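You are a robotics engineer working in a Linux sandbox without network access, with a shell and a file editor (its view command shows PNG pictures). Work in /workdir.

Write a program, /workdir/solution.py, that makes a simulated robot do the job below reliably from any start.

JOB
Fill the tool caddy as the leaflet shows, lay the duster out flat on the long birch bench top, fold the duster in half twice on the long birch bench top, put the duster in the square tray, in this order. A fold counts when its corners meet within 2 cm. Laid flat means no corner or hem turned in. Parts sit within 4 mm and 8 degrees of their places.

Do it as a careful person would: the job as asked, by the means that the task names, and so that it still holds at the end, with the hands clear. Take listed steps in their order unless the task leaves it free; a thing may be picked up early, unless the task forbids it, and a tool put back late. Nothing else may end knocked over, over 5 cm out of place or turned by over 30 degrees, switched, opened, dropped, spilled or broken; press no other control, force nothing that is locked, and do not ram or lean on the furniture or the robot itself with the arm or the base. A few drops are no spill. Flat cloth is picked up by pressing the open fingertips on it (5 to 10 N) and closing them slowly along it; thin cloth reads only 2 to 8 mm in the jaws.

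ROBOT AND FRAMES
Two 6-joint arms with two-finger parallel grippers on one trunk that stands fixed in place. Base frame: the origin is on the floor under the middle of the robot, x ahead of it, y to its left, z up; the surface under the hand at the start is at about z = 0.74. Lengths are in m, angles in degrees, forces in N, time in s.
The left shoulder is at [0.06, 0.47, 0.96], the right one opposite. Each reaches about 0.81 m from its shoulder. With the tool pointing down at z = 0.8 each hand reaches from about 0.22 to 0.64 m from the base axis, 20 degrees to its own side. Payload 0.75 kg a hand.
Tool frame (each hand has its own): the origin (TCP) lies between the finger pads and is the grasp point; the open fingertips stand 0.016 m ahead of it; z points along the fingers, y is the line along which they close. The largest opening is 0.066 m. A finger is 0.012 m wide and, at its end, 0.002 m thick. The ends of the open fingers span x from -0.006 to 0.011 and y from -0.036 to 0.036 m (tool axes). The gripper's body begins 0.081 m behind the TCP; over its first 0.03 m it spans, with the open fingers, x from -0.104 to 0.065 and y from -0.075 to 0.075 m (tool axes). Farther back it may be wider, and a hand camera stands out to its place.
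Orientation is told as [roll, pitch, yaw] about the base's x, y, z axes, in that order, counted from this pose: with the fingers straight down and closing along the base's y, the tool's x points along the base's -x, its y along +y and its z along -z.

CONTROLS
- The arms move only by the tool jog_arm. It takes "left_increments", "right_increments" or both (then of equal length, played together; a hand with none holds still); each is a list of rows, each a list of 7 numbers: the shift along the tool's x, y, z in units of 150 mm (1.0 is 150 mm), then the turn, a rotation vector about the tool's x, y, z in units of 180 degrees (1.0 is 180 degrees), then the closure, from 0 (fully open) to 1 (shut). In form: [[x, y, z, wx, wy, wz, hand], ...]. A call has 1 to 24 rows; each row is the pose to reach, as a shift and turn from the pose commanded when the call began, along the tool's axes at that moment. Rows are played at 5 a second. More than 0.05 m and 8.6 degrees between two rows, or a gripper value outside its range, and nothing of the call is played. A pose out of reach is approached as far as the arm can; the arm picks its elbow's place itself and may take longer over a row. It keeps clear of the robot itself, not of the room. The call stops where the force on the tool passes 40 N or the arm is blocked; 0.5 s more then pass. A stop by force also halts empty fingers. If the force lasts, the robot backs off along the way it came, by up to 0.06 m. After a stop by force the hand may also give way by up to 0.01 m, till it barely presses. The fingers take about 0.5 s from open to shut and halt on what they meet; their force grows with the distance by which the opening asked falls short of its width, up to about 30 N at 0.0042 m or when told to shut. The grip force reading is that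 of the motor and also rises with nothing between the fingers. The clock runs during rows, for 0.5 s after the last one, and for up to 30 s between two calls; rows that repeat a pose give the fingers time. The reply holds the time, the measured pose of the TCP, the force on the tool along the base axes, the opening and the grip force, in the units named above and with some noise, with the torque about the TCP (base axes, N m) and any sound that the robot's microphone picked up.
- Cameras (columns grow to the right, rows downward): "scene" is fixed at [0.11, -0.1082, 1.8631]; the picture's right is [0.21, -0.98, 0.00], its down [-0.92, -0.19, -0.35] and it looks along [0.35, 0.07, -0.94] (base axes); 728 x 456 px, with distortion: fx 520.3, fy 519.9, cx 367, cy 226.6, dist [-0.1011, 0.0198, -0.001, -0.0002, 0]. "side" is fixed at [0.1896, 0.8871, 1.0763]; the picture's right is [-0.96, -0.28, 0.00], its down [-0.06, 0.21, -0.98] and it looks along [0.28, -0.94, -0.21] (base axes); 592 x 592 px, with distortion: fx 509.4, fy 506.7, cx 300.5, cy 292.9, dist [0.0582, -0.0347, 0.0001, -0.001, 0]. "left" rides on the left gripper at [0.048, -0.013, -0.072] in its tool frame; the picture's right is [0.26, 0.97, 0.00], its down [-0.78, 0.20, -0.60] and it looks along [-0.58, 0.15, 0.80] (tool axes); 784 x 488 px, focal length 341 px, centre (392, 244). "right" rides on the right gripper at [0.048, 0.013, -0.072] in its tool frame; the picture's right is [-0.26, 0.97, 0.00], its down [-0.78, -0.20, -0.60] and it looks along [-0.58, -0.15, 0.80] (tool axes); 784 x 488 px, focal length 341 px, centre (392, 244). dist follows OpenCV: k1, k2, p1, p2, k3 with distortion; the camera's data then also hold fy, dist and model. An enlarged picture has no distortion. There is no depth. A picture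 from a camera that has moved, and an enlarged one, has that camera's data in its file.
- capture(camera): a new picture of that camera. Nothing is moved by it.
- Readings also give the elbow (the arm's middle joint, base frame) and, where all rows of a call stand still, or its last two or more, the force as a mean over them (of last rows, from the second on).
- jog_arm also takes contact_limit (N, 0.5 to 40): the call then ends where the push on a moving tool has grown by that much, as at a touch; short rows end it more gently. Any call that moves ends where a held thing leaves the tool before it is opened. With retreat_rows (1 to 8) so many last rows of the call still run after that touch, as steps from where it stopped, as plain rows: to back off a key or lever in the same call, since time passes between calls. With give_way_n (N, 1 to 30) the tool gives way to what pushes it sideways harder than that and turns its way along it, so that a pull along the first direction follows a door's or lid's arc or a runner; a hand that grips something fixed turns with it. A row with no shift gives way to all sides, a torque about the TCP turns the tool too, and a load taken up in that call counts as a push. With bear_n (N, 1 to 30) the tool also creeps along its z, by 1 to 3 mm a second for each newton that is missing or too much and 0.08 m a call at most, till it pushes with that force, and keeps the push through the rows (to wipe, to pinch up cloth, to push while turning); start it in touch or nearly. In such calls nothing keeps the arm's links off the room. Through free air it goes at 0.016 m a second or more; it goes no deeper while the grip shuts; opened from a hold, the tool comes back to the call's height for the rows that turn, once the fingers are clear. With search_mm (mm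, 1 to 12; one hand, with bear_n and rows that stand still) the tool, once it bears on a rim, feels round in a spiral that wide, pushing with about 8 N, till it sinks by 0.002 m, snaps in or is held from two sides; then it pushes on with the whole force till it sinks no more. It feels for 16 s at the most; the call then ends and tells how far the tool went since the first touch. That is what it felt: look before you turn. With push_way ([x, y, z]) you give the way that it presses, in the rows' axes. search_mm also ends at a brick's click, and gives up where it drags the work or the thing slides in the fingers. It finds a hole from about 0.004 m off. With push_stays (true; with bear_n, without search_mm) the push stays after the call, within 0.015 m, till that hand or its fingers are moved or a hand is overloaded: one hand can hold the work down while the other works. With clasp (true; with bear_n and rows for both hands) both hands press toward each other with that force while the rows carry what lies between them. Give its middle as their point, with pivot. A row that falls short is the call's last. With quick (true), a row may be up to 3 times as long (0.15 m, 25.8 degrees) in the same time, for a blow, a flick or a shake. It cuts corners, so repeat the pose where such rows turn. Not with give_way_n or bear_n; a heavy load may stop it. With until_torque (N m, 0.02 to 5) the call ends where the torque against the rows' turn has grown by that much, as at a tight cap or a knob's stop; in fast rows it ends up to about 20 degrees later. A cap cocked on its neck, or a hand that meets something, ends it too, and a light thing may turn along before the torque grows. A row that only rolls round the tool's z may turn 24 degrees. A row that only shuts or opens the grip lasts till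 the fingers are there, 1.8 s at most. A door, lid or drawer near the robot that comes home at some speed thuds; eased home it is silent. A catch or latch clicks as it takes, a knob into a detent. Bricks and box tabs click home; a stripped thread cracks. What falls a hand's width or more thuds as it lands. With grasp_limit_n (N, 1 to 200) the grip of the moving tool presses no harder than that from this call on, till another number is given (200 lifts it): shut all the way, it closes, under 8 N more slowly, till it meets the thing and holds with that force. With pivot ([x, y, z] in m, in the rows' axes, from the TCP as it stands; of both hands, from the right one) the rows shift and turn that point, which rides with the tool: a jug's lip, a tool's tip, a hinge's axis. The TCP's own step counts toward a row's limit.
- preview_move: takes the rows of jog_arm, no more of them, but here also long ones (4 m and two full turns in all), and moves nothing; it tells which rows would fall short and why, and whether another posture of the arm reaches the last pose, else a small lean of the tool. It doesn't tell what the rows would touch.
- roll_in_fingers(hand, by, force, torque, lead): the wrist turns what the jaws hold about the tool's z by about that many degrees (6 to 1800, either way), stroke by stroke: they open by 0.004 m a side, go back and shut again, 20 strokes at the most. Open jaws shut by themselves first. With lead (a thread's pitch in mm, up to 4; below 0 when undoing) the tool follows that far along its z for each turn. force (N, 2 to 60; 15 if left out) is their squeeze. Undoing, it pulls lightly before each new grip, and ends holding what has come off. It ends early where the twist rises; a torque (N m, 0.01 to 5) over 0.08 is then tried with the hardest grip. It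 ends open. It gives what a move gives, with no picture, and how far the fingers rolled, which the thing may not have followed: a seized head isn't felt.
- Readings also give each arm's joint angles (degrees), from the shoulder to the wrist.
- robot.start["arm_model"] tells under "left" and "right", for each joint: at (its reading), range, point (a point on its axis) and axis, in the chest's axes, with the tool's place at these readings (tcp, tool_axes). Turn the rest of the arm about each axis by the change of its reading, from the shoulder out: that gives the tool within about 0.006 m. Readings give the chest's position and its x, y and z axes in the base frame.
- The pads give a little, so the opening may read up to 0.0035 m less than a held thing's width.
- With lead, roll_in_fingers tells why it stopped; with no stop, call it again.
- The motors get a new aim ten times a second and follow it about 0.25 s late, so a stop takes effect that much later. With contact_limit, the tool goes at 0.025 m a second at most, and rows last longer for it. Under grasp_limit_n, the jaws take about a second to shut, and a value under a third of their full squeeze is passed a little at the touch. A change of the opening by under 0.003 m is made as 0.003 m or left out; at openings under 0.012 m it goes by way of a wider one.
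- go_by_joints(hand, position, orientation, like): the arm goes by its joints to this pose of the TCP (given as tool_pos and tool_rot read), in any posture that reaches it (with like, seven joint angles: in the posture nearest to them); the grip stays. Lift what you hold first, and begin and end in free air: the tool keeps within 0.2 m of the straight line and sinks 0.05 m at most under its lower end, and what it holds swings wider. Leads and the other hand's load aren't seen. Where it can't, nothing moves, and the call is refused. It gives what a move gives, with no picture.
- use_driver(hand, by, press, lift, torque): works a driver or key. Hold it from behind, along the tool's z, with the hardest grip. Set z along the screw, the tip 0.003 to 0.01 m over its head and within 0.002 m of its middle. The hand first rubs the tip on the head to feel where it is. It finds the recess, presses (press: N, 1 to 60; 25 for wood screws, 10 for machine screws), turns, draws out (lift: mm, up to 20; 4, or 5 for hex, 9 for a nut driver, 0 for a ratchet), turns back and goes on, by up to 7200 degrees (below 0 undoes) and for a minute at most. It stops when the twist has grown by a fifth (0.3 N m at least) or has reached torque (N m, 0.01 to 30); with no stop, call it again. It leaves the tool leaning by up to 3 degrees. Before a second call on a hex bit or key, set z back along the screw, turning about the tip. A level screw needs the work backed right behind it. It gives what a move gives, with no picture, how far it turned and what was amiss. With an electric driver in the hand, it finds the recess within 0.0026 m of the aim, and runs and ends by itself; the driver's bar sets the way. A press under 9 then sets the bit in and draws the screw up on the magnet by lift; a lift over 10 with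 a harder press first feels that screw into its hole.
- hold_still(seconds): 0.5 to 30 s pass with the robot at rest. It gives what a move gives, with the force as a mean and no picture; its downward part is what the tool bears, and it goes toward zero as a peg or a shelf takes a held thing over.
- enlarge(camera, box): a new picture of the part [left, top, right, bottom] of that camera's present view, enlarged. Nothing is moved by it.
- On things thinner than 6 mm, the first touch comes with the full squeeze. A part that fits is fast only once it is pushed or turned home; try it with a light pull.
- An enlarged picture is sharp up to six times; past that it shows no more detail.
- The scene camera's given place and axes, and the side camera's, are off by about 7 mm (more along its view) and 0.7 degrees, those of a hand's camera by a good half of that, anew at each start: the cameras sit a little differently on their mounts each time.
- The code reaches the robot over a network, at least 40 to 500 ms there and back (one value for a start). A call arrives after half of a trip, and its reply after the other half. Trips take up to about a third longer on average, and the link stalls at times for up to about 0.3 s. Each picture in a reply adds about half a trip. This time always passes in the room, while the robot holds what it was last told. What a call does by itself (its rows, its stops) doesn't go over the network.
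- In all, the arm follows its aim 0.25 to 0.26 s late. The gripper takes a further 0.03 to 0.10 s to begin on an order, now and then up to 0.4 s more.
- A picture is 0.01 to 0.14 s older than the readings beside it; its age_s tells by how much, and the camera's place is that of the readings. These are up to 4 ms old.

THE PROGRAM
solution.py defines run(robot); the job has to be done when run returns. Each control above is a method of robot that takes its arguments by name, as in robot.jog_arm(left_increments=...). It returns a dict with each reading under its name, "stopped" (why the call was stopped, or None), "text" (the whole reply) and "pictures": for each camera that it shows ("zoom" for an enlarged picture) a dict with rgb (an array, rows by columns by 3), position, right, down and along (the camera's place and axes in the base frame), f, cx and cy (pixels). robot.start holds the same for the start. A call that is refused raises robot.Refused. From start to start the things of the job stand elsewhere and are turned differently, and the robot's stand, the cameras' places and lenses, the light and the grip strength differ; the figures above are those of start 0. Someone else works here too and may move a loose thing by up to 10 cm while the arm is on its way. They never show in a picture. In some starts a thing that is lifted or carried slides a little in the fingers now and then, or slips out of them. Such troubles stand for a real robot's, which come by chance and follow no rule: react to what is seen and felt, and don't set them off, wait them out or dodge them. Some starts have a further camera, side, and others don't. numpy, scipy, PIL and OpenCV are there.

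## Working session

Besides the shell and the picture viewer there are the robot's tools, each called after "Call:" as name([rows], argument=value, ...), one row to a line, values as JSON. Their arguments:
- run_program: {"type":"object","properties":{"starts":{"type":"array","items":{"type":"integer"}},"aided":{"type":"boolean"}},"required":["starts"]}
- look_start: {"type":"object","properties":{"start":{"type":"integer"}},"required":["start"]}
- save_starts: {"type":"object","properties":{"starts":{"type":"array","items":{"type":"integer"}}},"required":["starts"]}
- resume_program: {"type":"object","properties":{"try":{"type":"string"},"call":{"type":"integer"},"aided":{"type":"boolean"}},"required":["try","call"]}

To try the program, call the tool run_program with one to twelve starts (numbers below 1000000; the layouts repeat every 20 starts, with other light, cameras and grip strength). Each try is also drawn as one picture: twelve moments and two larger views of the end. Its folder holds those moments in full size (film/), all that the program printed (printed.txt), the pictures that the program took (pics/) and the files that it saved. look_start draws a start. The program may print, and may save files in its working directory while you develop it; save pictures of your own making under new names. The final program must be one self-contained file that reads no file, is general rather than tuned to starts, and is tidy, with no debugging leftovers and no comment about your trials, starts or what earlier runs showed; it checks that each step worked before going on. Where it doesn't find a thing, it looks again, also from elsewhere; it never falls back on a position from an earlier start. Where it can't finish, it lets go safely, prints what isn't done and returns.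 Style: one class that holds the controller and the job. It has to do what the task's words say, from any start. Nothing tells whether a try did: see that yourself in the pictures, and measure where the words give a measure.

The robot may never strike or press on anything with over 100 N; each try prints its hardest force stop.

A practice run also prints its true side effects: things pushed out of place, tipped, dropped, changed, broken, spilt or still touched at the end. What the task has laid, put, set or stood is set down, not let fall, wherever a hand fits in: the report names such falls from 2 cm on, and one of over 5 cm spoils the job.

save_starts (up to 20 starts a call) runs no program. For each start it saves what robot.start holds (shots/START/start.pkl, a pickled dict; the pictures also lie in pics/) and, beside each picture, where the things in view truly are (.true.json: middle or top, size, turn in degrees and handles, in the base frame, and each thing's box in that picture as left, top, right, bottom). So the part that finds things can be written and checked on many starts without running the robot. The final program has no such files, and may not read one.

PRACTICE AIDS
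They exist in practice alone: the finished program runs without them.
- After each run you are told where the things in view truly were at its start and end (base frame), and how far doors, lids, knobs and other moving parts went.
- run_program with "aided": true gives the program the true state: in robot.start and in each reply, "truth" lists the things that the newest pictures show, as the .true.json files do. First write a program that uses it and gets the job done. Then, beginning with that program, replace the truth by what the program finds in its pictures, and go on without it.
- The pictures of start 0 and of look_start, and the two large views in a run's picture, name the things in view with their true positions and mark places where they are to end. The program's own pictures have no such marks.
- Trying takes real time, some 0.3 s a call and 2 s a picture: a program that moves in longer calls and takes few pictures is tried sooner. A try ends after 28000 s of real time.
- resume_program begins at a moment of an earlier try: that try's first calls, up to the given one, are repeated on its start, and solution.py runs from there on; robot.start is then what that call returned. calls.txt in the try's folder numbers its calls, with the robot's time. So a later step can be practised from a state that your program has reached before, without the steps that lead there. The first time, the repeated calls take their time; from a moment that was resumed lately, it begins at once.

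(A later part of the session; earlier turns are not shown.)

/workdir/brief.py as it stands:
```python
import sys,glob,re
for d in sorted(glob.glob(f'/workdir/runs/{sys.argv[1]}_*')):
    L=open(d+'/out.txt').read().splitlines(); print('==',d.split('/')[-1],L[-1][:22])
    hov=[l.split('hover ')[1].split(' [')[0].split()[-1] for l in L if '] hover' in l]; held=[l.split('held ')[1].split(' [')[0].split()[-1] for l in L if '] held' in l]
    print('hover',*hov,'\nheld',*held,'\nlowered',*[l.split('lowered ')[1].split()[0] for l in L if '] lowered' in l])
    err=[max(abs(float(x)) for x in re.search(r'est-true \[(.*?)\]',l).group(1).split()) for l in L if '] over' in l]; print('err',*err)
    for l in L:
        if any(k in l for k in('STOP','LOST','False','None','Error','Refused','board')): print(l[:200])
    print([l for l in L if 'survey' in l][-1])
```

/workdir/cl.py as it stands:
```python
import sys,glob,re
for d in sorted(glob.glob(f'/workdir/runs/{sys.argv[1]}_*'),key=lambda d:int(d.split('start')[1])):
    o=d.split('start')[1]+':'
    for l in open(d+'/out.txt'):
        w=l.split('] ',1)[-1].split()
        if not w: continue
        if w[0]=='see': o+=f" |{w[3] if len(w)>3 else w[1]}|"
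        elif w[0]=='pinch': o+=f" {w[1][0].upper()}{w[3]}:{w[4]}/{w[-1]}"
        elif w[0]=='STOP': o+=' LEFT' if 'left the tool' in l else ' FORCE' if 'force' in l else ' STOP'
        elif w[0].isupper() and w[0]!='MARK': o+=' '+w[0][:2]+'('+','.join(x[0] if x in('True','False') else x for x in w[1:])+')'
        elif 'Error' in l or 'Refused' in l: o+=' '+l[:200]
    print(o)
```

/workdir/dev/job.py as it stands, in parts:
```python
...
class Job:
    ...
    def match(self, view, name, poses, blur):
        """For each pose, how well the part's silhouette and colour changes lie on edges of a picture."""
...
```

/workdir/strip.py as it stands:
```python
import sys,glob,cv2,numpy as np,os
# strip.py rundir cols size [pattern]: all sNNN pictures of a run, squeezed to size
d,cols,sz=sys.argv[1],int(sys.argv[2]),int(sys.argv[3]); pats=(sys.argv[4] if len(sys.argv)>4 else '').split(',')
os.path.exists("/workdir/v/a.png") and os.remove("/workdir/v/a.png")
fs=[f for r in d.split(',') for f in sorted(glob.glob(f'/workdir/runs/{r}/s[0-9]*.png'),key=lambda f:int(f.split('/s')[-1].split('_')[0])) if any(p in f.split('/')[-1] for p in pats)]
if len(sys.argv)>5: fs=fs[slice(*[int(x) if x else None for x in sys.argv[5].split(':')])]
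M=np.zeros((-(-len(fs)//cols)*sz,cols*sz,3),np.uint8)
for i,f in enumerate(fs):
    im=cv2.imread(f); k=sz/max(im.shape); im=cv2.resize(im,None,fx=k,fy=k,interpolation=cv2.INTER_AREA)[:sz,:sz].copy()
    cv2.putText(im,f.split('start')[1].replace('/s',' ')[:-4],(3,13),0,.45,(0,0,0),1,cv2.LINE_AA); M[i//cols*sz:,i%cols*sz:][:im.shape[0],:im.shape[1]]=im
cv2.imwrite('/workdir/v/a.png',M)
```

Call:
run_program(starts=[62,65,67,69,71,74,76,78], aided=true)

```text
start 62: the program ran to its end; ended at 147 s after 88 calls; force stops 0; side effects: none; picture: runs/049_start62/film.png
truly, at the start (base frame, m): parts tube middle [0.402, 0.077, 0.783], turned -96.0 degrees; parts tube middle [0.425, -0.045, 0.754], turned 176.0 degrees; parts tube middle [0.346, 0.179, 0.783], turned -51.0 degrees; parts tube middle [0.319, 0.115, 0.783], turned -16.0 degrees; gear oil dropper middle [0.369, 0.024, 0.789], turned -145.0 degrees; round pin punch middle [0.38, 0.13, 0.791], turned -90.0 degrees; duster middle [0.437, -0.135, 0.757], its own corners [[0.537, -0.094, 0.741], [0.526, -0.177, 0.75], [0.338, -0.13, 0.742], [0.435, -0.047, 0.74]], 25% lying open; long birch bench top top [0.62, -0.16, 0.74], turned -90.0 degrees; square tray top [0.384, -0.455, 0.744], turned -87.0 degrees; caddy board middle [0.4, 0.13, 0.744], turned -90.0 degrees; tool caddy middle [0.485, 0.13, 0.766], turned -90.0 degrees
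truly, at the end (base frame, m): parts tube middle [0.402, 0.077, 0.783], turned -96.0 degrees; parts tube middle [0.425, -0.045, 0.754], turned 176.0 degrees; parts tube middle [0.509, 0.073, 0.793], turned -80.0 degrees; parts tube middle [0.319, 0.115, 0.783], turned -16.0 degrees; gear oil dropper middle [0.369, 0.024, 0.789], turned -145.0 degrees; round pin punch middle [0.38, 0.13, 0.791], turned -90.0 degrees; duster middle [0.437, -0.135, 0.757], its own corners [[0.537, -0.094, 0.741], [0.526, -0.177, 0.75], [0.338, -0.13, 0.742], [0.435, -0.047, 0.74]], 25% lying open; long birch bench top top [0.62, -0.16, 0.74], turned -90.0 degrees; square tray top [0.384, -0.455, 0.744], turned -87.0 degrees; caddy board middle [0.4, 0.13, 0.744], turned -90.0 degrees
EXC RuntimeError('the blue tube did not go in')

start 65: the program ran to its end; ended at 814 s after 412 calls; force stops 0; side effects: none; picture: runs/049_start65/film.png
truly, at the start (base frame, m): parts tube middle [0.328, 0.06, 0.783], turned -164.0 degrees; parts tube middle [0.305, 0.149, 0.783], turned 73.0 degrees; parts tube middle [0.403, 0.177, 0.783], turned 77.0 degrees; parts tube middle [0.323, 0.103, 0.783], turned -95.0 degrees; gear oil dropper middle [0.295, 0.21, 0.789], turned -90.0 degrees; round pin punch middle [0.38, 0.13, 0.791], turned -90.0 degrees; duster middle [0.4, -0.104, 0.757], its own corners [[0.481, -0.07, 0.741], [0.482, -0.158, 0.746], [0.344, -0.078, 0.741], [0.351, -0.03, 0.747]], 25% lying open; long birch bench top top [0.62, -0.16, 0.74], turned -90.0 degrees; square tray top [0.387, -0.446, 0.744], turned -87.0 degrees; caddy board middle [0.4, 0.13, 0.744], turned -90.0 degrees; tool caddy middle [0.485, 0.13, 0.766], turned -90.0 degrees
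truly, at the end (base frame, m): parts tube middle [0.509, 0.185, 0.793], turned -134.0 degrees; parts tube middle [0.508, 0.131, 0.793], turned 73.0 degrees; parts tube middle [0.509, 0.074, 0.793], turned 61.0 degrees; parts tube middle [0.462, 0.186, 0.793], turned -65.0 degrees; gear oil dropper middle [0.463, 0.13, 0.799], turned 0.0 degrees; round pin punch middle [0.461, 0.073, 0.801], turned -60.0 degrees; duster middle [0.374, -0.449, 0.748], its own corners [[0.433, -0.371, 0.75], [0.433, -0.373, 0.756], [0.422, -0.359, 0.75], [0.418, -0.371, 0.75]], 26% lying open; long birch bench top top [0.62, -0.16, 0.74], turned -90.0 degrees; square tray top [0.386, -0.446, 0.744], turned -87.0 degrees; caddy board middle [0.4, 0.13, 0.744], turned -90.0 degrees

start 67: the program ran to its end; ended at 1311 s after 538 calls; force stops 0; side effects: none; picture: runs/049_start67/film.png
truly, at the start (base frame, m): parts tube middle [0.443, 0.181, 0.783], turned -153.0 degrees; parts tube middle [0.352, 0.246, 0.783], turned -158.0 degrees; parts tube middle [0.395, 0.219, 0.783], turned -91.0 degrees; parts tube middle [0.331, 0.319, 0.783], turned -7.0 degrees; gear oil dropper middle [0.426, 0.307, 0.789], turned 170.0 degrees; round pin punch middle [0.43, 0.23, 0.791], turned -90.0 degrees; duster middle [0.395, -0.046, 0.755], its own corners [[0.454, 0.007, 0.741], [0.491, -0.063, 0.749], [0.304, -0.065, 0.741], [0.346, 0.037, 0.741]], 27% lying open; long birch bench top top [0.67, -0.06, 0.74], turned -90.0 degrees; square tray top [0.403, -0.341, 0.744], turned -84.0 degrees; tool caddy middle [0.535, 0.23, 0.766], turned -90.0 degrees; caddy board middle [0.45, 0.23, 0.744], turned -90.0 degrees; square tray middle [0.403, -0.341, 0.752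], turned -84.0 degrees
truly, at the end (base frame, m): parts tube middle [0.557, 0.285, 0.793], turned -139.0 degrees; parts tube middle [0.557, 0.231, 0.793], turned -174.0 degrees; parts tube middle [0.557, 0.174, 0.793], turned -107.0 degrees; parts tube middle [0.512, 0.287, 0.793], turned 7.0 degrees; gear oil dropper middle [0.511, 0.231, 0.799], turned -179.0 degrees; round pin punch middle [0.511, 0.174, 0.801], turned -76.0 degrees; duster middle [0.406, -0.349, 0.747], its own corners [[0.47, -0.272, 0.746], [0.473, -0.271, 0.748], [0.48, -0.285, 0.747], [0.469, -0.276, 0.745]], 26% lying open; long birch bench top top [0.67, -0.06, 0.74], turned -90.0 degrees; square tray top [0.404, -0.344, 0.744], turned -85.0 degrees; square tray middle [0.404, -0.344, 0.752], turned -85.0 degrees

start 69: the program ran to its end; ended at 1104 s after 531 calls; force stops 0; side effects: none; picture: runs/049_start69/film.png
truly, at the start (base frame, m): parts tube middle [0.403, 0.04, 0.783], turned 117.0 degrees; parts tube middle [0.352, -0.028, 0.783], turned 76.0 degrees; parts tube middle [0.428, 0.165, 0.783], turned -90.0 degrees; parts tube middle [0.362, 0.103, 0.783], turned -80.0 degrees; gear oil dropper middle [0.345, 0.16, 0.789], turned -90.0 degrees; round pin punch middle [0.43, 0.08, 0.791], turned -90.0 degrees; duster middle [0.467, -0.222, 0.756], its own corners [[0.545, -0.196, 0.741], [0.555, -0.277, 0.752], [0.388, -0.206, 0.741], [0.409, -0.164, 0.742]], 24% lying open; long birch bench top top [0.67, -0.21, 0.74], turned -90.0 degrees; square tray top [0.421, -0.509, 0.744], turned -84.0 degrees; caddy board middle [0.45, 0.08, 0.744], turned -90.0 degrees; tool caddy middle [0.535, 0.08, 0.766], turned -90.0 degrees
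truly, at the end (base frame, m): parts tube middle [0.558, 0.136, 0.793], turned 57.0 degrees; parts tube middle [0.558, 0.08, 0.793], turned 105.0 degrees; parts tube middle [0.558, 0.024, 0.793], turned -44.0 degrees; parts tube middle [0.513, 0.135, 0.793], turned -63.0 degrees; gear oil dropper middle [0.511, 0.08, 0.799], turned -90.0 degrees; round pin punch middle [0.511, 0.025, 0.801], turned -92.0 degrees; duster middle [0.426, -0.2, 0.744], its own corners [[0.296, -0.335, 0.741], [0.275, -0.086, 0.741], [0.477, -0.19, 0.741], [0.528, -0.304, 0.741]], 70% lying open; long birch bench top top [0.67, -0.21, 0.74], turned -90.0 degrees; square tray top [0.421, -0.509, 0.744], turned -84.0 degrees; square tray middle [0.421, -0.509, 0.752], turned -84.0 degrees; caddy board middle [0.45, 0.08, 0.744], turned -90.0 degrees; tool caddy middle [0.535, 0.08, 0.766], turned -90.0 degrees
EXC RuntimeError('the duster did not come out flat')

start 71: the program ran to its end; ended at 1015 s after 549 calls; force stops 0; side effects: none; picture: runs/049_start71/film.png
truly, at the start (base frame, m): parts tube middle [0.348, 0.016, 0.783], turned -157.0 degrees; parts tube middle [0.345, -0.04, 0.783], turned -42.0 degrees; parts tube middle [0.412, 0.039, 0.783], turned -115.0 degrees; parts tube middle [0.396, 0.119, 0.783], turned 161.0 degrees; gear oil dropper middle [0.342, 0.121, 0.789], turned -170.0 degrees; round pin punch middle [0.43, 0.08, 0.791], turned -90.0 degrees; duster middle [0.506, -0.161, 0.757], its own corners [[0.592, -0.12, 0.742], [0.601, -0.201, 0.748], [0.452, -0.119, 0.741], [0.499, -0.068, 0.741]], 24% lying open; long birch bench top top [0.67, -0.21, 0.74], turned -90.0 degrees; square tray top [0.42, -0.495, 0.744], turned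 -81.0 degrees; caddy board middle [0.45, 0.08, 0.744], turned -90.0 degrees; tool caddy middle [0.535, 0.08, 0.766], turned -90.0 degrees
truly, at the end (base frame, m): parts tube middle [0.558, 0.135, 0.793], turned -141.0 degrees; parts tube middle [0.557, 0.08, 0.793], turned 0.0 degrees; parts tube middle [0.558, 0.024, 0.793], turned -175.0 degrees; parts tube middle [0.513, 0.135, 0.793], turned 161.0 degrees; gear oil dropper middle [0.513, 0.08, 0.799], turned -90.0 degrees; round pin punch middle [0.511, 0.024, 0.801], turned -90.0 degrees; duster middle [0.4, -0.488, 0.747], its own corners [[0.448, -0.417, 0.749], [0.416, -0.394, 0.749], [0.422, -0.384, 0.751], [0.421, -0.388, 0.749]], 28% lying open; long birch bench top top [0.67, -0.21, 0.74], turned -90.0 degrees; square tray top [0.42, -0.496, 0.744], turned -81.0 degrees

start 74: the program ran to its end; ended at 897 s after 421 calls; force stops 4, the hardest at 43 N; side effects: duster tray was pushed out of place; picture: runs/049_start74/film.png
truly, at the start (base frame, m): parts tube middle [0.368, 0.063, 0.783], turned 85.0 degrees; parts tube middle [0.289, 0.106, 0.783], turned 83.0 degrees; parts tube middle [0.347, 0.23, 0.783], turned 162.0 degrees; parts tube middle [0.283, 0.186, 0.783], turned -70.0 degrees; gear oil dropper middle [0.295, 0.26, 0.789], turned -90.0 degrees; round pin punch middle [0.38, 0.18, 0.791], turned -90.0 degrees; duster middle [0.436, -0.062, 0.757], its own corners [[0.527, -0.023, 0.743], [0.533, -0.096, 0.762], [0.347, -0.064, 0.742], [0.462, 0.016, 0.752]], 26% lying open; long birch bench top top [0.62, -0.11, 0.74], turned -90.0 degrees; square tray top [0.371, -0.391, 0.744], turned -90.0 degrees; caddy board middle [0.4, 0.18, 0.744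], turned -90.0 degrees; tool caddy middle [0.485, 0.18, 0.766], turned -90.0 degrees
truly, at the end (base frame, m): parts tube middle [0.51, 0.236, 0.793], turned 100.0 degrees; parts tube middle [0.509, 0.181, 0.793], turned 82.0 degrees; parts tube middle [0.509, 0.124, 0.793], turned 162.0 degrees; parts tube middle [0.464, 0.237, 0.793], turned -40.0 degrees; gear oil dropper middle [0.463, 0.181, 0.799], turned -90.0 degrees; round pin punch middle [0.462, 0.125, 0.801], turned -60.0 degrees; duster middle [0.305, -0.107, 0.752], its own corners [[0.398, 0.05, 0.771], [0.333, -0.212, 0.754], [0.201, -0.229, 0.709], [0.268, -0.149, 0.746]], 45% lying open; long birch bench top top [0.62, -0.11, 0.74], turned -90.0 degrees; square tray top [0.3, -0.07, 0.744], turned -175.0 degrees; square tray middle [0.3, -0.07, 0.753], turned -175.0 degrees; caddy board middle [0.401, 0.182, 0.744], turned -90.0 degrees; tool caddy middle [0.486, 0.181, 0.766], turned -90.0 degrees; caddy leaflet middle [0.791, -0.029, 0.873], turned -91.0 degrees
EXC RuntimeError('the duster did not come out flat')

start 76: the program ran to its end; ended at 190 s after 115 calls; force stops 0; side effects: none; picture: runs/049_start76/film.png
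truly, at the start (base frame, m): parts tube middle [0.333, -0.042, 0.754], turned -9.0 degrees; parts tube middle [0.317, 0.079, 0.783], turned 49.0 degrees; parts tube middle [0.297, 0.169, 0.783], turned 165.0 degrees; parts tube middle [0.297, 0.127, 0.783], turned -90.0 degrees; gear oil dropper middle [0.395, 0.186, 0.789], turned 140.0 degrees; round pin punch middle [0.38, 0.13, 0.791], turned -90.0 degrees; duster middle [0.341, -0.137, 0.756], its own corners [[0.417, -0.098, 0.741], [0.425, -0.179, 0.744], [0.264, -0.121, 0.741], [0.315, -0.044, 0.741]], 25% lying open; long birch bench top top [0.62, -0.16, 0.74], turned -90.0 degrees; square tray top [0.388, -0.447, 0.744], turned -86.0 degrees; caddy board middle [0.4, 0.13, 0.744], turned -90.0 degrees; tool caddy middle [0.485, 0.13, 0.766], turned -90.0 degrees
truly, at the end (base frame, m): parts tube middle [0.333, -0.042, 0.754], turned -9.0 degrees; parts tube middle [0.507, 0.13, 0.793], turned 63.0 degrees; parts tube middle [0.508, 0.074, 0.793], turned -151.0 degrees; parts tube middle [0.297, 0.127, 0.783], turned -90.0 degrees; gear oil dropper middle [0.395, 0.186, 0.789], turned 140.0 degrees; round pin punch middle [0.38, 0.13, 0.791], turned -90.0 degrees; duster middle [0.341, -0.137, 0.756], its own corners [[0.417, -0.098, 0.741], [0.425, -0.179, 0.744], [0.264, -0.121, 0.741], [0.315, -0.044, 0.741]], 25% lying open; long birch bench top top [0.62, -0.16, 0.74], turned -90.0 degrees; square tray top [0.388, -0.447, 0.744], turned -86.0 degrees; caddy board middle [0.4, 0.13, 0.744], turned -90.0 degrees
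EXC RuntimeError('the black tube did not go in')

start 78: the program ran to its end; ended at 1203 s after 553 calls; force stops 1, the hardest at 40 N; side effects: none; picture: runs/049_start78/film.png
truly, at the start (base frame, m): parts tube middle [0.334, -0.035, 0.783], turned -153.0 degrees; parts tube middle [0.433, 0.136, 0.783], turned 107.0 degrees; parts tube middle [0.506, -0.036, 0.783], turned -27.0 degrees; parts tube middle [0.338, 0.042, 0.783], turned -116.0 degrees; gear oil dropper middle [0.37, 0.123, 0.789], turned -20.0 degrees; round pin punch middle [0.43, 0.08, 0.791], turned -90.0 degrees; duster middle [0.431, -0.13, 0.755], its own corners [[0.532, -0.115, 0.741], [0.51, -0.195, 0.742], [0.354, -0.085, 0.741], [0.46, -0.036, 0.756]], 28% lying open; long birch bench top top [0.67, -0.21, 0.74], turned -90.0 degrees; square tray top [0.394, -0.496, 0.744], turned -92.0 degrees; caddy board middle [0.45, 0.08, 0.744], turned -90.0 degrees; tool caddy middle [0.535, 0.08, 0.766], turned -90.0 degrees
truly, at the end (base frame, m): parts tube middle [0.558, 0.136, 0.793], turned -127.0 degrees; parts tube middle [0.559, 0.079, 0.793], turned 153.0 degrees; parts tube middle [0.557, 0.025, 0.793], turned -12.0 degrees; parts tube middle [0.511, 0.136, 0.793], turned -86.0 degrees; gear oil dropper middle [0.512, 0.081, 0.799], turned 1.0 degrees; round pin punch middle [0.512, 0.024, 0.801], turned -91.0 degrees; duster middle [0.398, -0.492, 0.749], its own corners [[0.449, -0.439, 0.749], [0.464, -0.415, 0.751], [0.471, -0.422, 0.753], [0.446, -0.411, 0.745]], 28% lying open; long birch bench top top [0.67, -0.21, 0.74], turned -90.0 degrees; square tray top [0.394, -0.497, 0.744], turned -92.0 degrees
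```

```bash
cd /workdir; python cl.py 049 | cut -c1-1500; grep -hE "MEET (flat|f1|f2|end)|room" runs/049_start{65,67,71,78}/out.txt | cut -d']' -f2- | sed 's/, /,/g'| cut -c1-150
```

```text
62: [88 129s 232r] fill_caddy:1080 < main:4 < go:39 RuntimeError('the blue tube did not go in')

65: |0.25| DR(0.9,0.8) LEFT R0:19/1.8 |0.47| SP(1.9,0.9,0.7) LEFT L0:26/1.4 R3:16/0.0 R3:11/1.4 |0.92| SM(0,3) |0.94| SM(1,0) |0.94| SM(0,1) |0.94| SM(3,0) |0.95| FE(2.4,0.18) LEFT L0:13/1.8 R3:7/1.4 |0.58| SP(2.8,0.7,0.9) L1:15/1.8 R2:14/1.0 |0.98| SM(2,2) |0.97| FO() |0.97| ME(flat,open,0.97,[[284,,0,,13],,[-1,,28,,2],,[14,,309,,1],,[306,,285,,10]]) L1:42/1.8 R2:41/1.4 |0.5| ME(raw1,10:8,32:15,open,0.5,[[152,,2,,6],,[152,,3,,14],,[146,,286,,6],,[131,,288,,9]]) ME(s,10:7,32:14,open,0.5,[[152,,3,,6],,[154,,3,,13],,[145,,285,,6],,[131,,287,,9]]) ME(s,10:6,32:14,open,0.5,[[151,,1,,6],,[152,,0,,12],,[145,,285,,6],,[131,,287,,9]]) ME(s,10:6,32:15,open,0.5,[[151,,1,,6],,[152,,1,,12],,[143,,282,,6],,[128,,283,,9]]) ME(s,10:6,32:14,open,0.5,[[151,,1,,6],,[153,,1,,12],,[142,,281,,5],,[128,,284,,7]]) |0.5| ME(f1,10:6,32:14,open,0.5,[[151,,1,,6],,[153,,1,,12],,[142,,281,,5],,[128,,284,,7]]) FO() |0.5| R3:60/2.1 ME(pinched,10:6,32:19,open,0.44,[[146,,26,,6],,[147,,26,,12],,[131,,262,,56],,[124,,276,,45]]) |0.26| ME(raw2,10:5,20:22,21:24,30:19,31:21,32:18,open,0.26,[[146,,27,,6],,[147,,28,,11],,[137,,7,,5],,[128,,22,,4]]) ME(s,10:6,20:20,21:22,30:20,31:22,32:21,open,0.26,[[153,,28,,5],,[154,,29,,11],,[146,,9,,6],,[133,,26,,4]]) |0.27| ME(f2,10:5,20:19,21:20,30:13,31:14,32:17,open,0.27,[[156,,25,,5],,[157,,26,,10],,[151,,7,,6],,[144,,22,,7]]) PU() R3:150/1.8 ME(held,10:5,20:19,21:20,30:12,31:13,32:16,open,0.24,[[147,,16,,5],,[147,,17,,10],,[141,,-2,,6],,[135,,13,,6]]) ME(lifted,10:6,20:18
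67: |0.27| DR(0.6,0.4) R0:36/2.4 |0.42| SP(1.2,0.9,0.8) L3:27/1.8 R2:10/0.0 LEFT R2:6/3.2 LEFT |0.59| SP(2.0,0.9,0.0) LEFT L3:19/1.8 R2:68/1.8 |0.66| SP(2.4,1.0,0.4) LEFT L0:13/0.0 R1:17/1.4 L0:8/1.8 |0.96| SM(1,2) |0.96| SM(0,3) |0.96| FE(2.0,0.26) LEFT L0:21/1.4 R1:22/1.4 |0.86| SM(1,2) |0.86| SM(0,3) |0.91| SM(2,1) |0.91| SM(1,1) |0.9| SM(3,3) |0.9| SP(2.3,0.7,1.0) LEFT L3:7/2.4 R2:18/1.8 |0.99| SM(0,3) |0.99| SM(0,0) |0.98| FE(2.7,0.24) LEFT L3:29/1.4 R2:14/1.8 |0.84| SM(1,2) |0.84| SM(0,3) |0.83| SM(2,1) |0.84| SM(3,0) |0.83| SP(2.6,0.7,0.9) L0:8/1.4 R1:19/5.3 LEFT |0.99| FO() ME(flat,open,0.99,[[38,,7,,10],,[31,,294,,8],,[321,,302,,4],,[329,,8,,1]]) LEFT L0:47/1.4 R1:41/1.8 |0.52| ME(raw1,21:5,30:4,open,0.52,[[200,,-1,,1],,[191,,292,,2],,[187,,294,,3],,[197,,2,,1]]) ME(s,21:5,30:4,open,0.51,[[199,,2,,1],,[191,,292,,2],,[187,,294,,3],,[196,,5,,1]]) ME(s,21:5,30:4,open,0.52,[[195,,2,,1],,[192,,292,,2],,[187,,294,,3],,[192,,5,,1]]) ME(s,21:5,30:4,open,0.52,[[195,,2,,1],,[190,,293,,1],,[186,,296,,2],,[192,,5,,1]]) ME(s,21:6,30:4,open,0.51,[[195,,2,,1],,[188,,292,,1],,[185,,297,,1],,[192,,5,,1]]) |0.51| ME(f1,21:6,30:4,open,0.51,[[195,,2,,1],,[188,,292,,1],,[185,,297,,1],,[192,,5,,1]]) FO() |0.5| R1:41/3.2 ME(pinched,21:11,30:4,open,0.47,[[191,,9,,2],,[166,,300,,23],,[174,,306,,19],,[189,,12,,1]]) |0.26| ME(raw2,10:13,20:3,21:10,30:5,31:17,32:8,open,0.26,[[191,,10,,4],,[187,,-2,,7],,[189,,8,,6],,[189,,14,,1]]) ME(s,10:11,20:2,21:11,30:5,31:16,32:7,open,0.27,[[189,,12,,4],,[1
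69: |0.24| DR(0.5,0.4) R2:17/1.8 |0.55| SP(1.3,0.4,0.0) L2:16/2.2 R1:34/1.9 |0.65| DR(0.9,0.8) R0:18/1.9 |0.51| SP(1.7,0.8,0.0) L0:21/1.8 R3:74/1.8 |0.73| SP(1.9,0.8,0.7) L0:24/1.6 R1:25/3.0 |0.87| SM(0,3) |0.87| SM(3,0) |0.89| SM(3,3) |0.9| SP(1.0,0.8,0.9) LEFT L0:13/1.4 R1:5/1.6 |0.89| SM(1,2) |0.89| SM(0,3) |0.88| SM(2,1) |0.89| SM(3,0) |0.9| SP(2.0,0.9,0.9) L0:8/0.0 R3:18/1.6 L0:22/1.8 |0.87| SM(0,3) |0.87| SM(3,0) |0.86| SM(1,1) |0.86| SM(2,2) |0.85| SM(3,3) |0.86| FE(1.7,0.16) L0:4/1.6 R3:28/1.3 |0.56| SP(2.9,0.8,0.8) L0:97/1.8 R3:101/1.8 |0.58| DR(1.4,0.7) R1:19/0.0 LEFT R1:20/1.9 |0.5| SP(1.8,0.7,0.0) L1:27/9.1 R2:70/2.2 |0.67| SP(2.2,0.7,1.0) L1:15/1.4 R0:19/4.7 [531 1104s 1859r] flatten:1560 < main:6 < go:39 RuntimeError('the duster did not come out flat')

71: |0.24| DR(0.8,0.7) LEFT R2:27/2.2 |0.48| SP(1.7,0.7,0.0) L2:18/2.2 R1:22/1.9 |0.63| SP(1.3,0.3,1.0) LEFT L3:10/1.1 R0:13/1.9 |0.94| SM(0,3) |0.94| SM(3,0) |0.94| FE(2.2,0.16) L3:6/1.5 R0:22/1.5 |0.54| SP(3.1,1.0,0.9) L3:110/0.0 R0:106/3.0 LEFT L3:84/2.2 |0.53| SP(2.5,0.6,0.9) LEFT L2:6/0.0 R1:18/0.0 L2:19/1.9 R1:22/1.5 |0.97| FO() ME(flat,open,0.97,[[301,,286,,3],,[13,,293,,1],,[6,,0,,2],,[292,,8,,12]]) LEFT L2:37/1.5 R1:40/1.9 |0.51| ME(raw1,10:11,32:8,open,0.51,[[158,,299,,1],,[159,,292,,9],,[137,,11,,14],,[133,,16,,10]]) ME(s,10:11,32:8,open,0.51,[[159,,296,,1],,[159,,289,,9],,[134,,12,,15],,[130,,17,,10]]) ME(s,10:11,32:5,open,0.51,[[159,,296,,1],,[159,,289,,9],,[136,,10,,10],,[132,,12,,7]]) ME(s,10:8,32:5,open,0.51,[[157,,297,,1],,[158,,292,,7],,[136,,10,,10],,[132,,12,,7]]) ME(s,10:8,32:5,open,0.5,[[158,,294,,2],,[159,,288,,7],,[136,,10,,10],,[132,,12,,7]]) |0.5| ME(f1,10:8,32:5,open,0.5,[[158,,294,,2],,[159,,288,,7],,[136,,10,,10],,[132,,12,,7]]) FO() R0:52/2.2 ME(pinched,10:37,32:5,open,0.47,[[132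,,307,,33],,[126,,279,,56],,[141,,25,,10],,[137,,27,,7]]) |0.26| ME(raw2,10:4,20:12,21:9,30:9,31:5,32:5,open,0.26,[[134,,32,,8],,[137,,30,,6],,[141,,22,,6],,[138,,25,,4]]) ME(s,10:4,20:13,21:10,30:10,31:8,32:5,open,0.27,[[142,,37,,8],,[145,,35,,6],,[146,,25,,6],,[143,,28,,4]]) |0.27| ME(f2,10:5,20:12,21:8,30:10,31:6,32:4,open,0.27,[[145,,37,,7],,[148,,33,,5],,[147,,25,,5],,[144,,28,,4]]) PU() R0:144/1.5 ME(held,10:13,20:21,21:8,30:18,31:6,32:5,open,0.24,[[154,,47,,5],,[15
74: |0.26| DR(0.9,0.5) R1:27/2.0 |0.45| SP(1.6,0.6,0.0) L1:30/2.2 R0:26/1.8 |0.67| FE(2.4,0.18) LEFT L1:24/1.8 R2:97/0.0 R2:83/6.3 |0.47| DR(1.2,0.9) R3:68/4.3 |0.47| DR(1.0,0.9) R0:21/1.5 |0.32| DR(1.2,0.9) FORCE R0:45/2.5 |0.27| DR(1.0,0.9) R0:33/2.0 |0.31| DR(2.0,0.9) R2:24/1.8 |0.34| DR(1.7,0.9) R2:37/1.8 |0.33| DR(1.5,0.8) R0:26/2.0 |0.5| SP(1.7,0.9,0.3) L0:27/9.5 R3:69/1.8 |0.59| SP(2.4,0.9,0.8) FORCE L0:33/0.0 R1:18/1.5 L0:41/4.0 FORCE FORCE STOP [421 897s 1938r] flatten:1560 < main:6 < go:39 RuntimeError('the duster did not come out flat')

76: [115 178s 268r] fill_caddy:1080 < main:4 < go:39 RuntimeError('the black tube did not go in')

78: |0.28| DR(0.9,0.5) R3:30/6.7 |0.35| DR(0.9,0.7) R1:20/0.0 R1:23/2.0 |0.41| SP(1.5,0.7,0.0) LEFT L1:28/9.0 R0:38/2.3 |0.36| DR(0.9,0.8) R3:22/2.0 |0.42| SP(1.7,0.8,0.3) FORCE L3:15/1.7 R0:66/1.7 |0.23| DR(1.2,0.8) R0:16/2.3 |0.43| SP(1.5,0.8,0.0) LEFT L0:22/2.3 R3:19/3.2 |0.38| DR(1.4,0.8) LEFT R2:15/1.7 |0.45| SP(1.7,0.8,0.0) LEFT L2:4/2.0 R1:58/2.0 |0.66| SP(1.9,0.8,0.8) LEFT L2:10/1.7 R1:25/0.0 R1:26/2.9 |0.83| SM(1,2) |0.83| SM(0,3) |0.83| SM(2,1) |0.84| SM(3,0) |0.85| SM(0,0) |0.85| SP(0.9,0.5,0.8) LEFT L2:10/2.3 R1:18/0.9 |0.87| SM(1,2) |0.86| SM(0,3) |0.95| FO() ME(flat,open,0.95,[[286,,309,,13],,[-2,,292,,3],,[9,,15,,10],,[292,,24,,2]]) L2:21/2.0 R1:41/1.7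 |0.46| ME(raw1,10:37,32:44,open,0.46,[[166,,306,,12],,[130,,302,,19],,[118,,49,,7],,[146,,15,,2]]) ME(s,10:17,32:41,open,0.51,[[167,,303,,9],,[183,,296,,10],,[166,,37,,19],,[143,,8,,1]]) ME(s,10:19,32:39,open,0.51,[[167,,303,,9],,[184,,295,,10],,[164,,35,,19],,[143,,8,,1]]) ME(s,10:17,32:38,open,0.51,[[166,,302,,7],,[182,,296,,7],,[165,,34,,18],,[143,,8,,1]]) ME(s,10:17,32:38,open,0.51,[[166,,303,,7],,[182,,297,,7],,[165,,34,,18],,[143,,8,,1]]) |0.51| ME(f1,10:17,32:38,open,0.51,[[166,,303,,7],,[182,,297,,7],,[165,,34,,18],,[143,,8,,1]]) FO() |0.51| R0:43/2.0 ME(pinched,10:14,32:34,open,0.5,[[150,,291,,28],,[163,,295,,25],,[186,,29,,11],,[162,,7,,1]]) |0.27| ME(raw2,10:26,20:35,21:17,30:25,31:16,32:34,open,0.27,[[152,,26,,14],,[175,,15,,7],,[187,,27,,11],,[162,,7,,1]]) ME(s,10:26,20:33,21:16,30:22,31:18,32:33,ope
 room -1 30 [  4.3 -15.5  -0. ] 4
 room 13 12 [1.2 0.7 0. ] 4
 MEET flat open 0.97 [[284,0,13],[-1,28,2],[14,309,1],[306,285,10]]
 MEET f1 10:6 32:14 open 0.5 [[151,1,6],[153,1,12],[142,281,5],[128,284,7]]
 room 0 34 [  5.6 -10.9  -0. ] -3
 room 8 21 [0. 2. 0.] 1
 MEET f2 10:5 20:19 21:20 30:13 31:14 32:17 open 0.27 [[156,25,5],[157,26,10],[151,7,6],[144,22,7]]
 MEET end 10:6 20:16 21:19 30:15 31:16 32:13 open 0.26 [[150,360,10],[150,362,16],[138,348,10],[135,360,10]]
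 room 15 11 [0.  2.1 0. ] -1
 MEET flat open 0.99 [[38,7,10],[31,294,8],[321,302,4],[329,8,1]]
 MEET f1 21:6 30:4 open 0.51 [[195,2,1],[188,292,1],[185,297,1],[192,5,1]]
 room 13 17 [0.  5.8 0. ] -2
 room 3 22 [ 0.  -1.3 -0. ] 0
 MEET f2 10:10 20:4 21:9 30:5 31:16 32:8 open 0.27 [[187,17,3],[188,7,5],[190,16,5],[186,22,1]]
 MEET end 10:4 20:16 21:16 30:4 31:7 32:14 open 0.26 [[175,365,6],[178,364,8],[185,378,7],[174,369,5]]
 room 8 13 [ 0.  -2.7 -0. ] 0
 MEET flat open 0.97 [[301,286,3],[13,293,1],[6,0,2],[292,8,12]]
 MEET f1 10:8 32:5 open 0.5 [[158,294,2],[159,288,7],[136,10,10],[132,12,7]]
 room 21 21 [11.   2.1  0. ] 4
 MEET f2 10:5 20:12 21:8 30:10 31:6 32:4 open 0.27 [[145,37,7],[148,33,5],[147,25,5],[144,28,4]]
 MEET end 10:39 20:42 21:12 30:40 31:8 32:5 open 0.28 [[160,359,9],[128,336,9],[134,326,11],[133,330,9]]
 room 26 9 [2.3 8.5 0. ] -2
 MEET flat open 0.95 [[286,309,13],[-2,292,3],[9,15,10],[292,24,2]]
 MEET f1 10:17 32:38 open 0.51 [[166,303,7],[182,297,7],[165,34,18],[143,8,1]]
 room 26 1 [ 0.  21.6  0. ] 4
 room 1 28 [ 0.  -5.4 -0. ] 1
 MEET f2 10:21 20:27 21:13 30:22 31:18 32:31 open 0.27 [[167,25,6],[183,11,6],[193,19,9],[167,4,1]]
 MEET end 10:28 20:28 21:10 30:28 31:19 32:28 open 0.28 [[154,376,9],[169,352,11],[176,359,13],[151,348,5]]
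```

```bash
cd /workdir && python brief.py 049 | cut -c1-170 | grep -v "^\[.*survey" | awk '!seen[substr($0,index($0,"]"))]++' | head -70; grep -h "] caddy" runs/049*/out.txt | awk '{print $5}' | sort -n | tail -3
```

```text
== 049_start62 [88 129s 232r] fill_ca
hover 0.65 
held 0.53 
lowered -0.6
err 0.6
[72 129s 195r] plan blue tube False None
[88 129s 232r] fill_caddy:1080 < main:4 < go:39 RuntimeError('the blue tube did not go in')
== 049_start65 [412 814s 1393r] surve
hover 0.68 0.61 0.37 0.66 0.52 0.51 
held 0.53 0.5 0.34 0.61 0.36 0.52 0.769 0.77 0.883 0.923 0.764 0.761 0.783 0.903 0.946 0.796 
lowered -0.2 0.7 -0.2 1.4 0.2 -0.6
err 0.7 0.6 0.6 0.1 0.5 2.1
[219 329s 438r] STOP stopped in row 15 (right hand): the held thing left the tool; the commanded pose is now the measured one
[233 368s 535r] STOP stopped in row 14 (right hand): the held thing left the tool; the commanded pose is now the measured one
== 049_start67 [538 1308s 2065r] surv
hover 0.66 0.61 0.5 0.66 0.53 0.51 
held 0.51 0.5 0.36 0.59 0.32 0.51 0.786 0.755 0.785 0.807 0.813 0.769 0.767 0.805 0.835 0.848 0.771 0.858 0.903 0.773 
lowered 0.8 0.6 -1.0 -0.3 0.2 -0.2
err 0.3 0.4 0.8 0.6 0.7 2.4
[250 454s 602r] STOP stopped in row 5 (right hand): the held thing left the tool; the commanded pose is now the measured one
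[265 498s 717r] STOP stopped in row 3 (right hand): the held thing left the tool; the commanded pose is now the measured one
[276 535s 784r] STOP stopped in row 14 (left hand): the held thing left the tool; the commanded pose is now the measured one
[296 588s 894r] STOP stopped in row 16 (right hand): the held thing left the tool; the commanded pose is now the measured one
[407 916s 1373r] STOP stopped in row 16 (left hand): the held thing left the tool; the commanded pose is now the measured one
[452 1062s 1646r] STOP stopped in row 9 (left hand): the held thing left the tool; the commanded pose is now the measured one
== 049_start69 [531 1104s 1859r] flat
hover 0.51 0.54 0.56 0.65 0.49 0.46 
held 0.41 0.43 0.36 0.62 0.63 0.32 0.52 0.768 0.781 0.765 0.77 0.767 0.895 0.949 0.767 0.774 0.766 
lowered -0.0 -0.4 -0.7 22.2 -0.0 0.0 -0.7
err 0.5 0.8 0.6 0.4 0.7 0.7 0.8
[481 988s 1603r] STOP stopped in row 4 (right hand): the held thing left the tool; the commanded pose is now the measured one
[531 1104s 1859r] flatten:1560 < main:6 < go:39 RuntimeError('the duster did not come out flat')
hover 0.48 0.41 0.53 0.64 0.51 0.5 0.44 
held 0.37 0.45 0.35 0.6 0.28 0.29 0.3 0.28 0.26 0.27 0.28 0.29 0.49 0.782 0.761 0.893 0.95 0.764 0.771 0.766 0.898 0.938 0.796 
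lowered 0.3 0.6 -0.6 1.3 27.2 27.0 26.5 25.3 23.5 0.3 -0.2
err 1.1 1.1 1.0 0.6 4.0 3.5 3.6 3.4 2.2 2.9 0.7 1.1 3.0
[428 722s 1008r] STOP stopped in row 4 (left hand): the held thing left the tool; the commanded pose is now the measured one
== 049_start74 [421 897s 1938r] flatt
hover 0.64 0.56 0.49 0.6 0.5 0.5 
held 0.54 0.49 0.38 0.58 0.29 0.41 0.778 0.889 0.773 0.81 
lowered -0.4 0.4 -0.9 0.0 0.1 -0.9
err 0.4 0.5 0.6 0.4 0.8 3.7
[311 607s 1121r] STOP stopped in row 6 (right hand): the force on the tool passed its limit at 43 N (the readings are from after the stop); the commanded pose is now the 
[397 848s 1685r] STOP stopped in row 6 (left hand): the force on the tool passed its limit at 40 N (the readings are from after the stop); the commanded pose is now the m
[417 888s 1885r] STOP stopped in row 3 (left hand): the force on the tool passed its limit at 40 N (the readings are from after the stop); the commanded pose is now the m
[419 893s 1917r] STOP stopped in row 8 (left hand): the arm was blocked (hand on something outside); the commanded pose is now the measured one
== 049_start76 [115 178s 268r] fill_c
hover 0.63 0.57 
held 0.54 0.48 
lowered 0.2 -0.9
err 0.8 1.2
[99 178s 245r] plan black tube False None
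[115 178s 268r] fill_caddy:1080 < main:4 < go:39 RuntimeError('the black tube did not go in')
hover 0.53 0.52 0.46 0.64 0.46 0.45 
held 0.42 0.43 0.35 0.61 0.35 0.51 0.771 0.777 0.779 0.779 0.769 0.76 0.758 0.775 0.91 0.943 0.77 
lowered 0.5 -0.1 -0.0 0.0 0.1 0.6
err 1.3 0.8 1.1 0.7 0.6 2.3
[264 452s 764r] STOP stopped in row 13 (left hand): the held thing left the tool; the commanded pose is now the measured one
[301 545s 976r] STOP stopped in row 17 (left hand): the force on the tool passed its limit at 40 N (the readings are from after the stop); the commanded pose is now the m
0.7
0.8
0.8
```

```bash
cd /workdir && sed -i "s/w\[0\]!='MARK'/w[0] not in('MARK','MEET')/" cl.py && python strip.py 049_start74 7 260 see,held && grep -E "FETCH|DRAG|SPREAD|STOP|pinch|hems" runs/049_start74/out.txt | cut -c1-120 | head -24
```

```text
[222 346s 433r] DRAG 0.9 0.5
[226 363s 458r] pinch right corner 1 27 lean 14/-165 w 2.0
[234 389s 546r] SPREAD 1.6 0.6 0.0
[241 408s 594r] pinch left corner 1 30 lean 0/0 w 2.2
[241 408s 594r] pinch right corner 0 26 lean 0/0 w 1.8
[249 424s 665r] hems [ 65.8 154.8] -20 0.266
[255 442s 701r] FETCH 2.4 0.18
[261 461s 733r] STOP stopped in row 16 (right hand): the held thing left the tool; the commanded pose is now the measure
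[263 464s 744r] pinch left corner 1 24 lean 2/0 w 1.8
[263 464s 744r] pinch right corner 2 97 lean 2/0 w 0.0
[268 474s 784r] pinch right corner 2 83 lean 2/0 w 6.3
[276 492s 820r] DRAG 1.2 0.9
[282 524s 907r] pinch right corner 3 68 lean 0/-30 w 4.3
[290 549s 977r] DRAG 1.0 0.9
[295 563s 1007r] pinch right corner 0 21 lean 0/0 w 1.5
[304 590s 1085r] DRAG 1.2 0.9
[311 607s 1121r] STOP stopped in row 6 (right hand): the force on the tool passed its limit at 43 N (the readings are fr
[311 607s 1121r] pinch right corner 0 45 lean 0/0 w 2.5
[319 630s 1171r] DRAG 1.0 0.9
[323 642s 1192r] pinch right corner 0 33 lean 0/-180 w 2.0
[330 664s 1251r] DRAG 2.0 0.9
[335 678s 1270r] pinch right corner 2 24 lean 0/0 w 1.8
[344 705s 1339r] DRAG 1.7 0.9
[348 717s 1359r] pinch right corner 2 37 lean 0/-180 w 1.8
```

View /workdir/v/a.png

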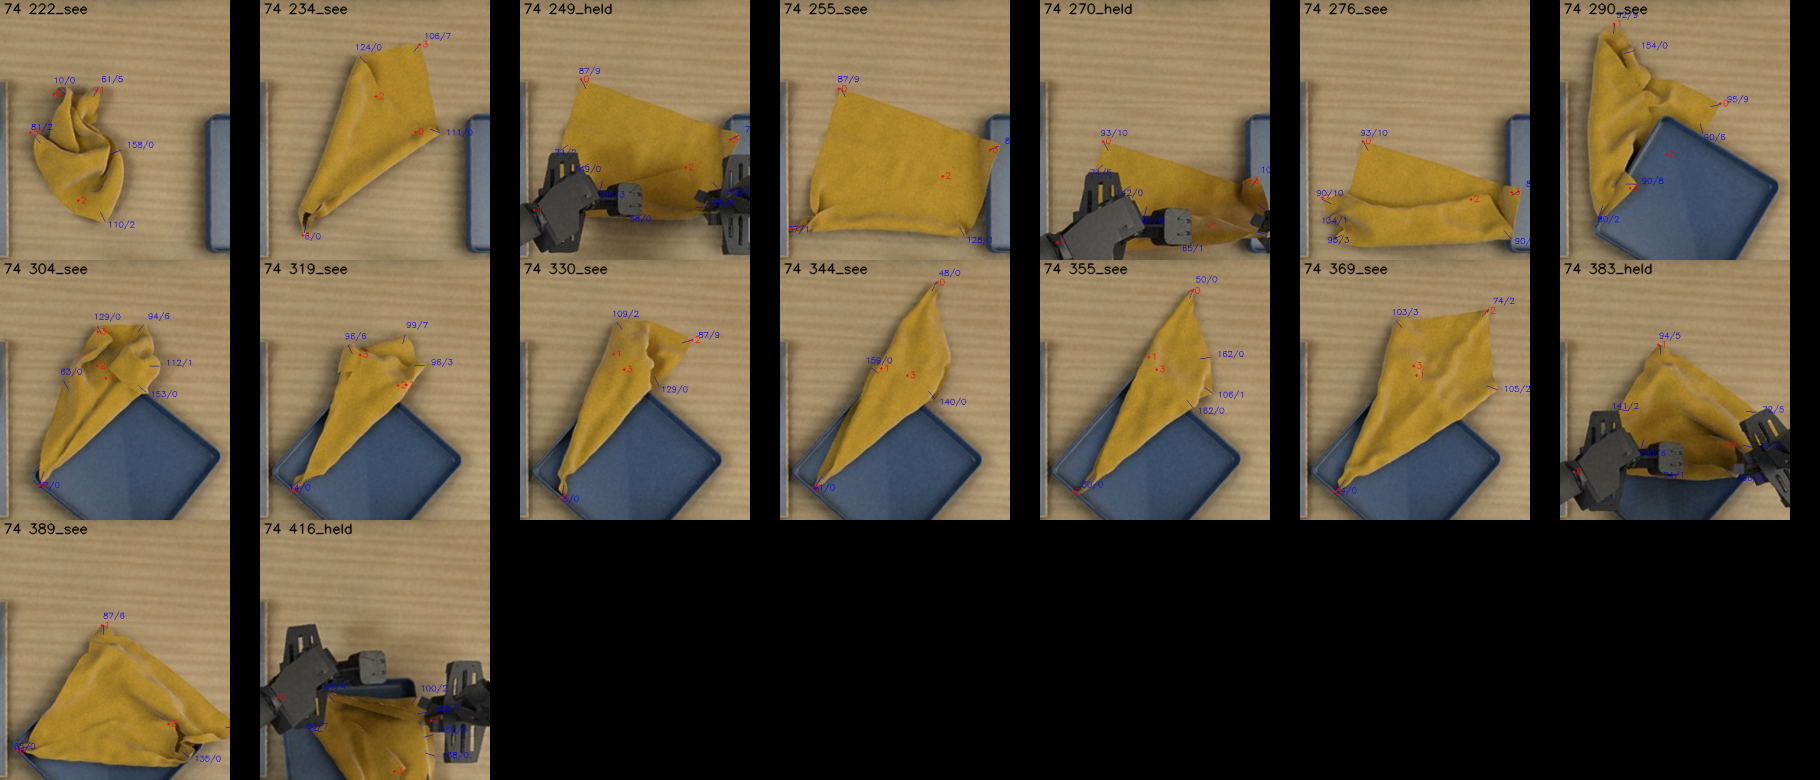

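```bash
cd /workdir && cat > seq.py <<'E'
# seq.py RUNDIR[,..] cols size: the picture before each lay (and the flat one), with the action
import sys,glob,cv2,numpy as np,os,re
d,cols,sz=sys.argv[1],int(sys.argv[2]),int(sys.argv[3]); ims=[]
for r in d.split(','):
    last=None; first=None
    for l in open(f'/workdir/runs/{r}/out.txt'):
        m=re.match(r'\[(\d+) .*?\] (\S+) ?(.*)',l)
        if not m: continue
        n,w,rest=m.groups()
        if w=='see': last=(n,rest)
        if w in('DRAG','SPREAD','FETCH','FOLDA','REGRIP','TURN') and last:
            im=cv2.imread(f'/workdir/runs/{r}/s{int(last[0]):03d}_see.png'); k=sz/max(im.shape); im=cv2.resize(im,None,fx=k,fy=k,interpolation=cv2.INTER_AREA).copy()
            cv2.putText(im,f"{r.split('start')[1]} {last[0]} {last[1].split()[0]} {w[:2]} {rest[:12]}",(3,13),0,.45,(0,0,0),1,cv2.LINE_AA); ims.append(im)
    while len(ims)%cols and len(d.split(','))>1 and len(sys.argv)>4: ims.append(ims[0]*0)
h,w=ims[0].shape[:2]; M=np.zeros((-(-len(ims)//cols)*h,cols*w,3),np.uint8)
for i,im in enumerate(ims): M[i//cols*h:,i%cols*w:][:im.shape[0],:im.shape[1]]=im[:h,:w]
os.path.exists("/workdir/v/a.png") and os.remove("/workdir/v/a.png")
cv2.imwrite('/workdir/v/a.png',M)
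E
python seq.py 049_start67,049_start69,049_start71,049_start78 8 270; grep -E "\] see 0.9" runs/049_start67/out.txt | sed 's/, /,/g' | cut -c1-200 | awk 'NR%2==1' | sed 's/quad.*sides/sides/'
```

```text
[316 632s 992r] see 0.91 open 0.96 top 0.754 [[23,11,14],[13,299,14],[293,295,1],[272,19,1]] sides [297 284 294 285] gaps [ 5  2  6 20]
[326 664s 1025r] see 0.92 open 0.96 top 0.751 [[12,9,11],[6,297,6],[293,295,1],[272,19,1]] sides [295 291 293 288] gaps [ 7  3  6 21]
[398 882s 1339r] see 0.95 open 0.99 top 0.758 [[288,13,1],[299,302,1],[6,295,1],[29,14,18]] sides [297 296 296 284] gaps [19  4  3  5]
[457 1075s 1658r] see 0.96 open 0.99 top 0.75 [[38,7,10],[31,294,8],[321,302,4],[329,8,1]] sides [295 294 297 295] gaps [7 4 4 6]
```

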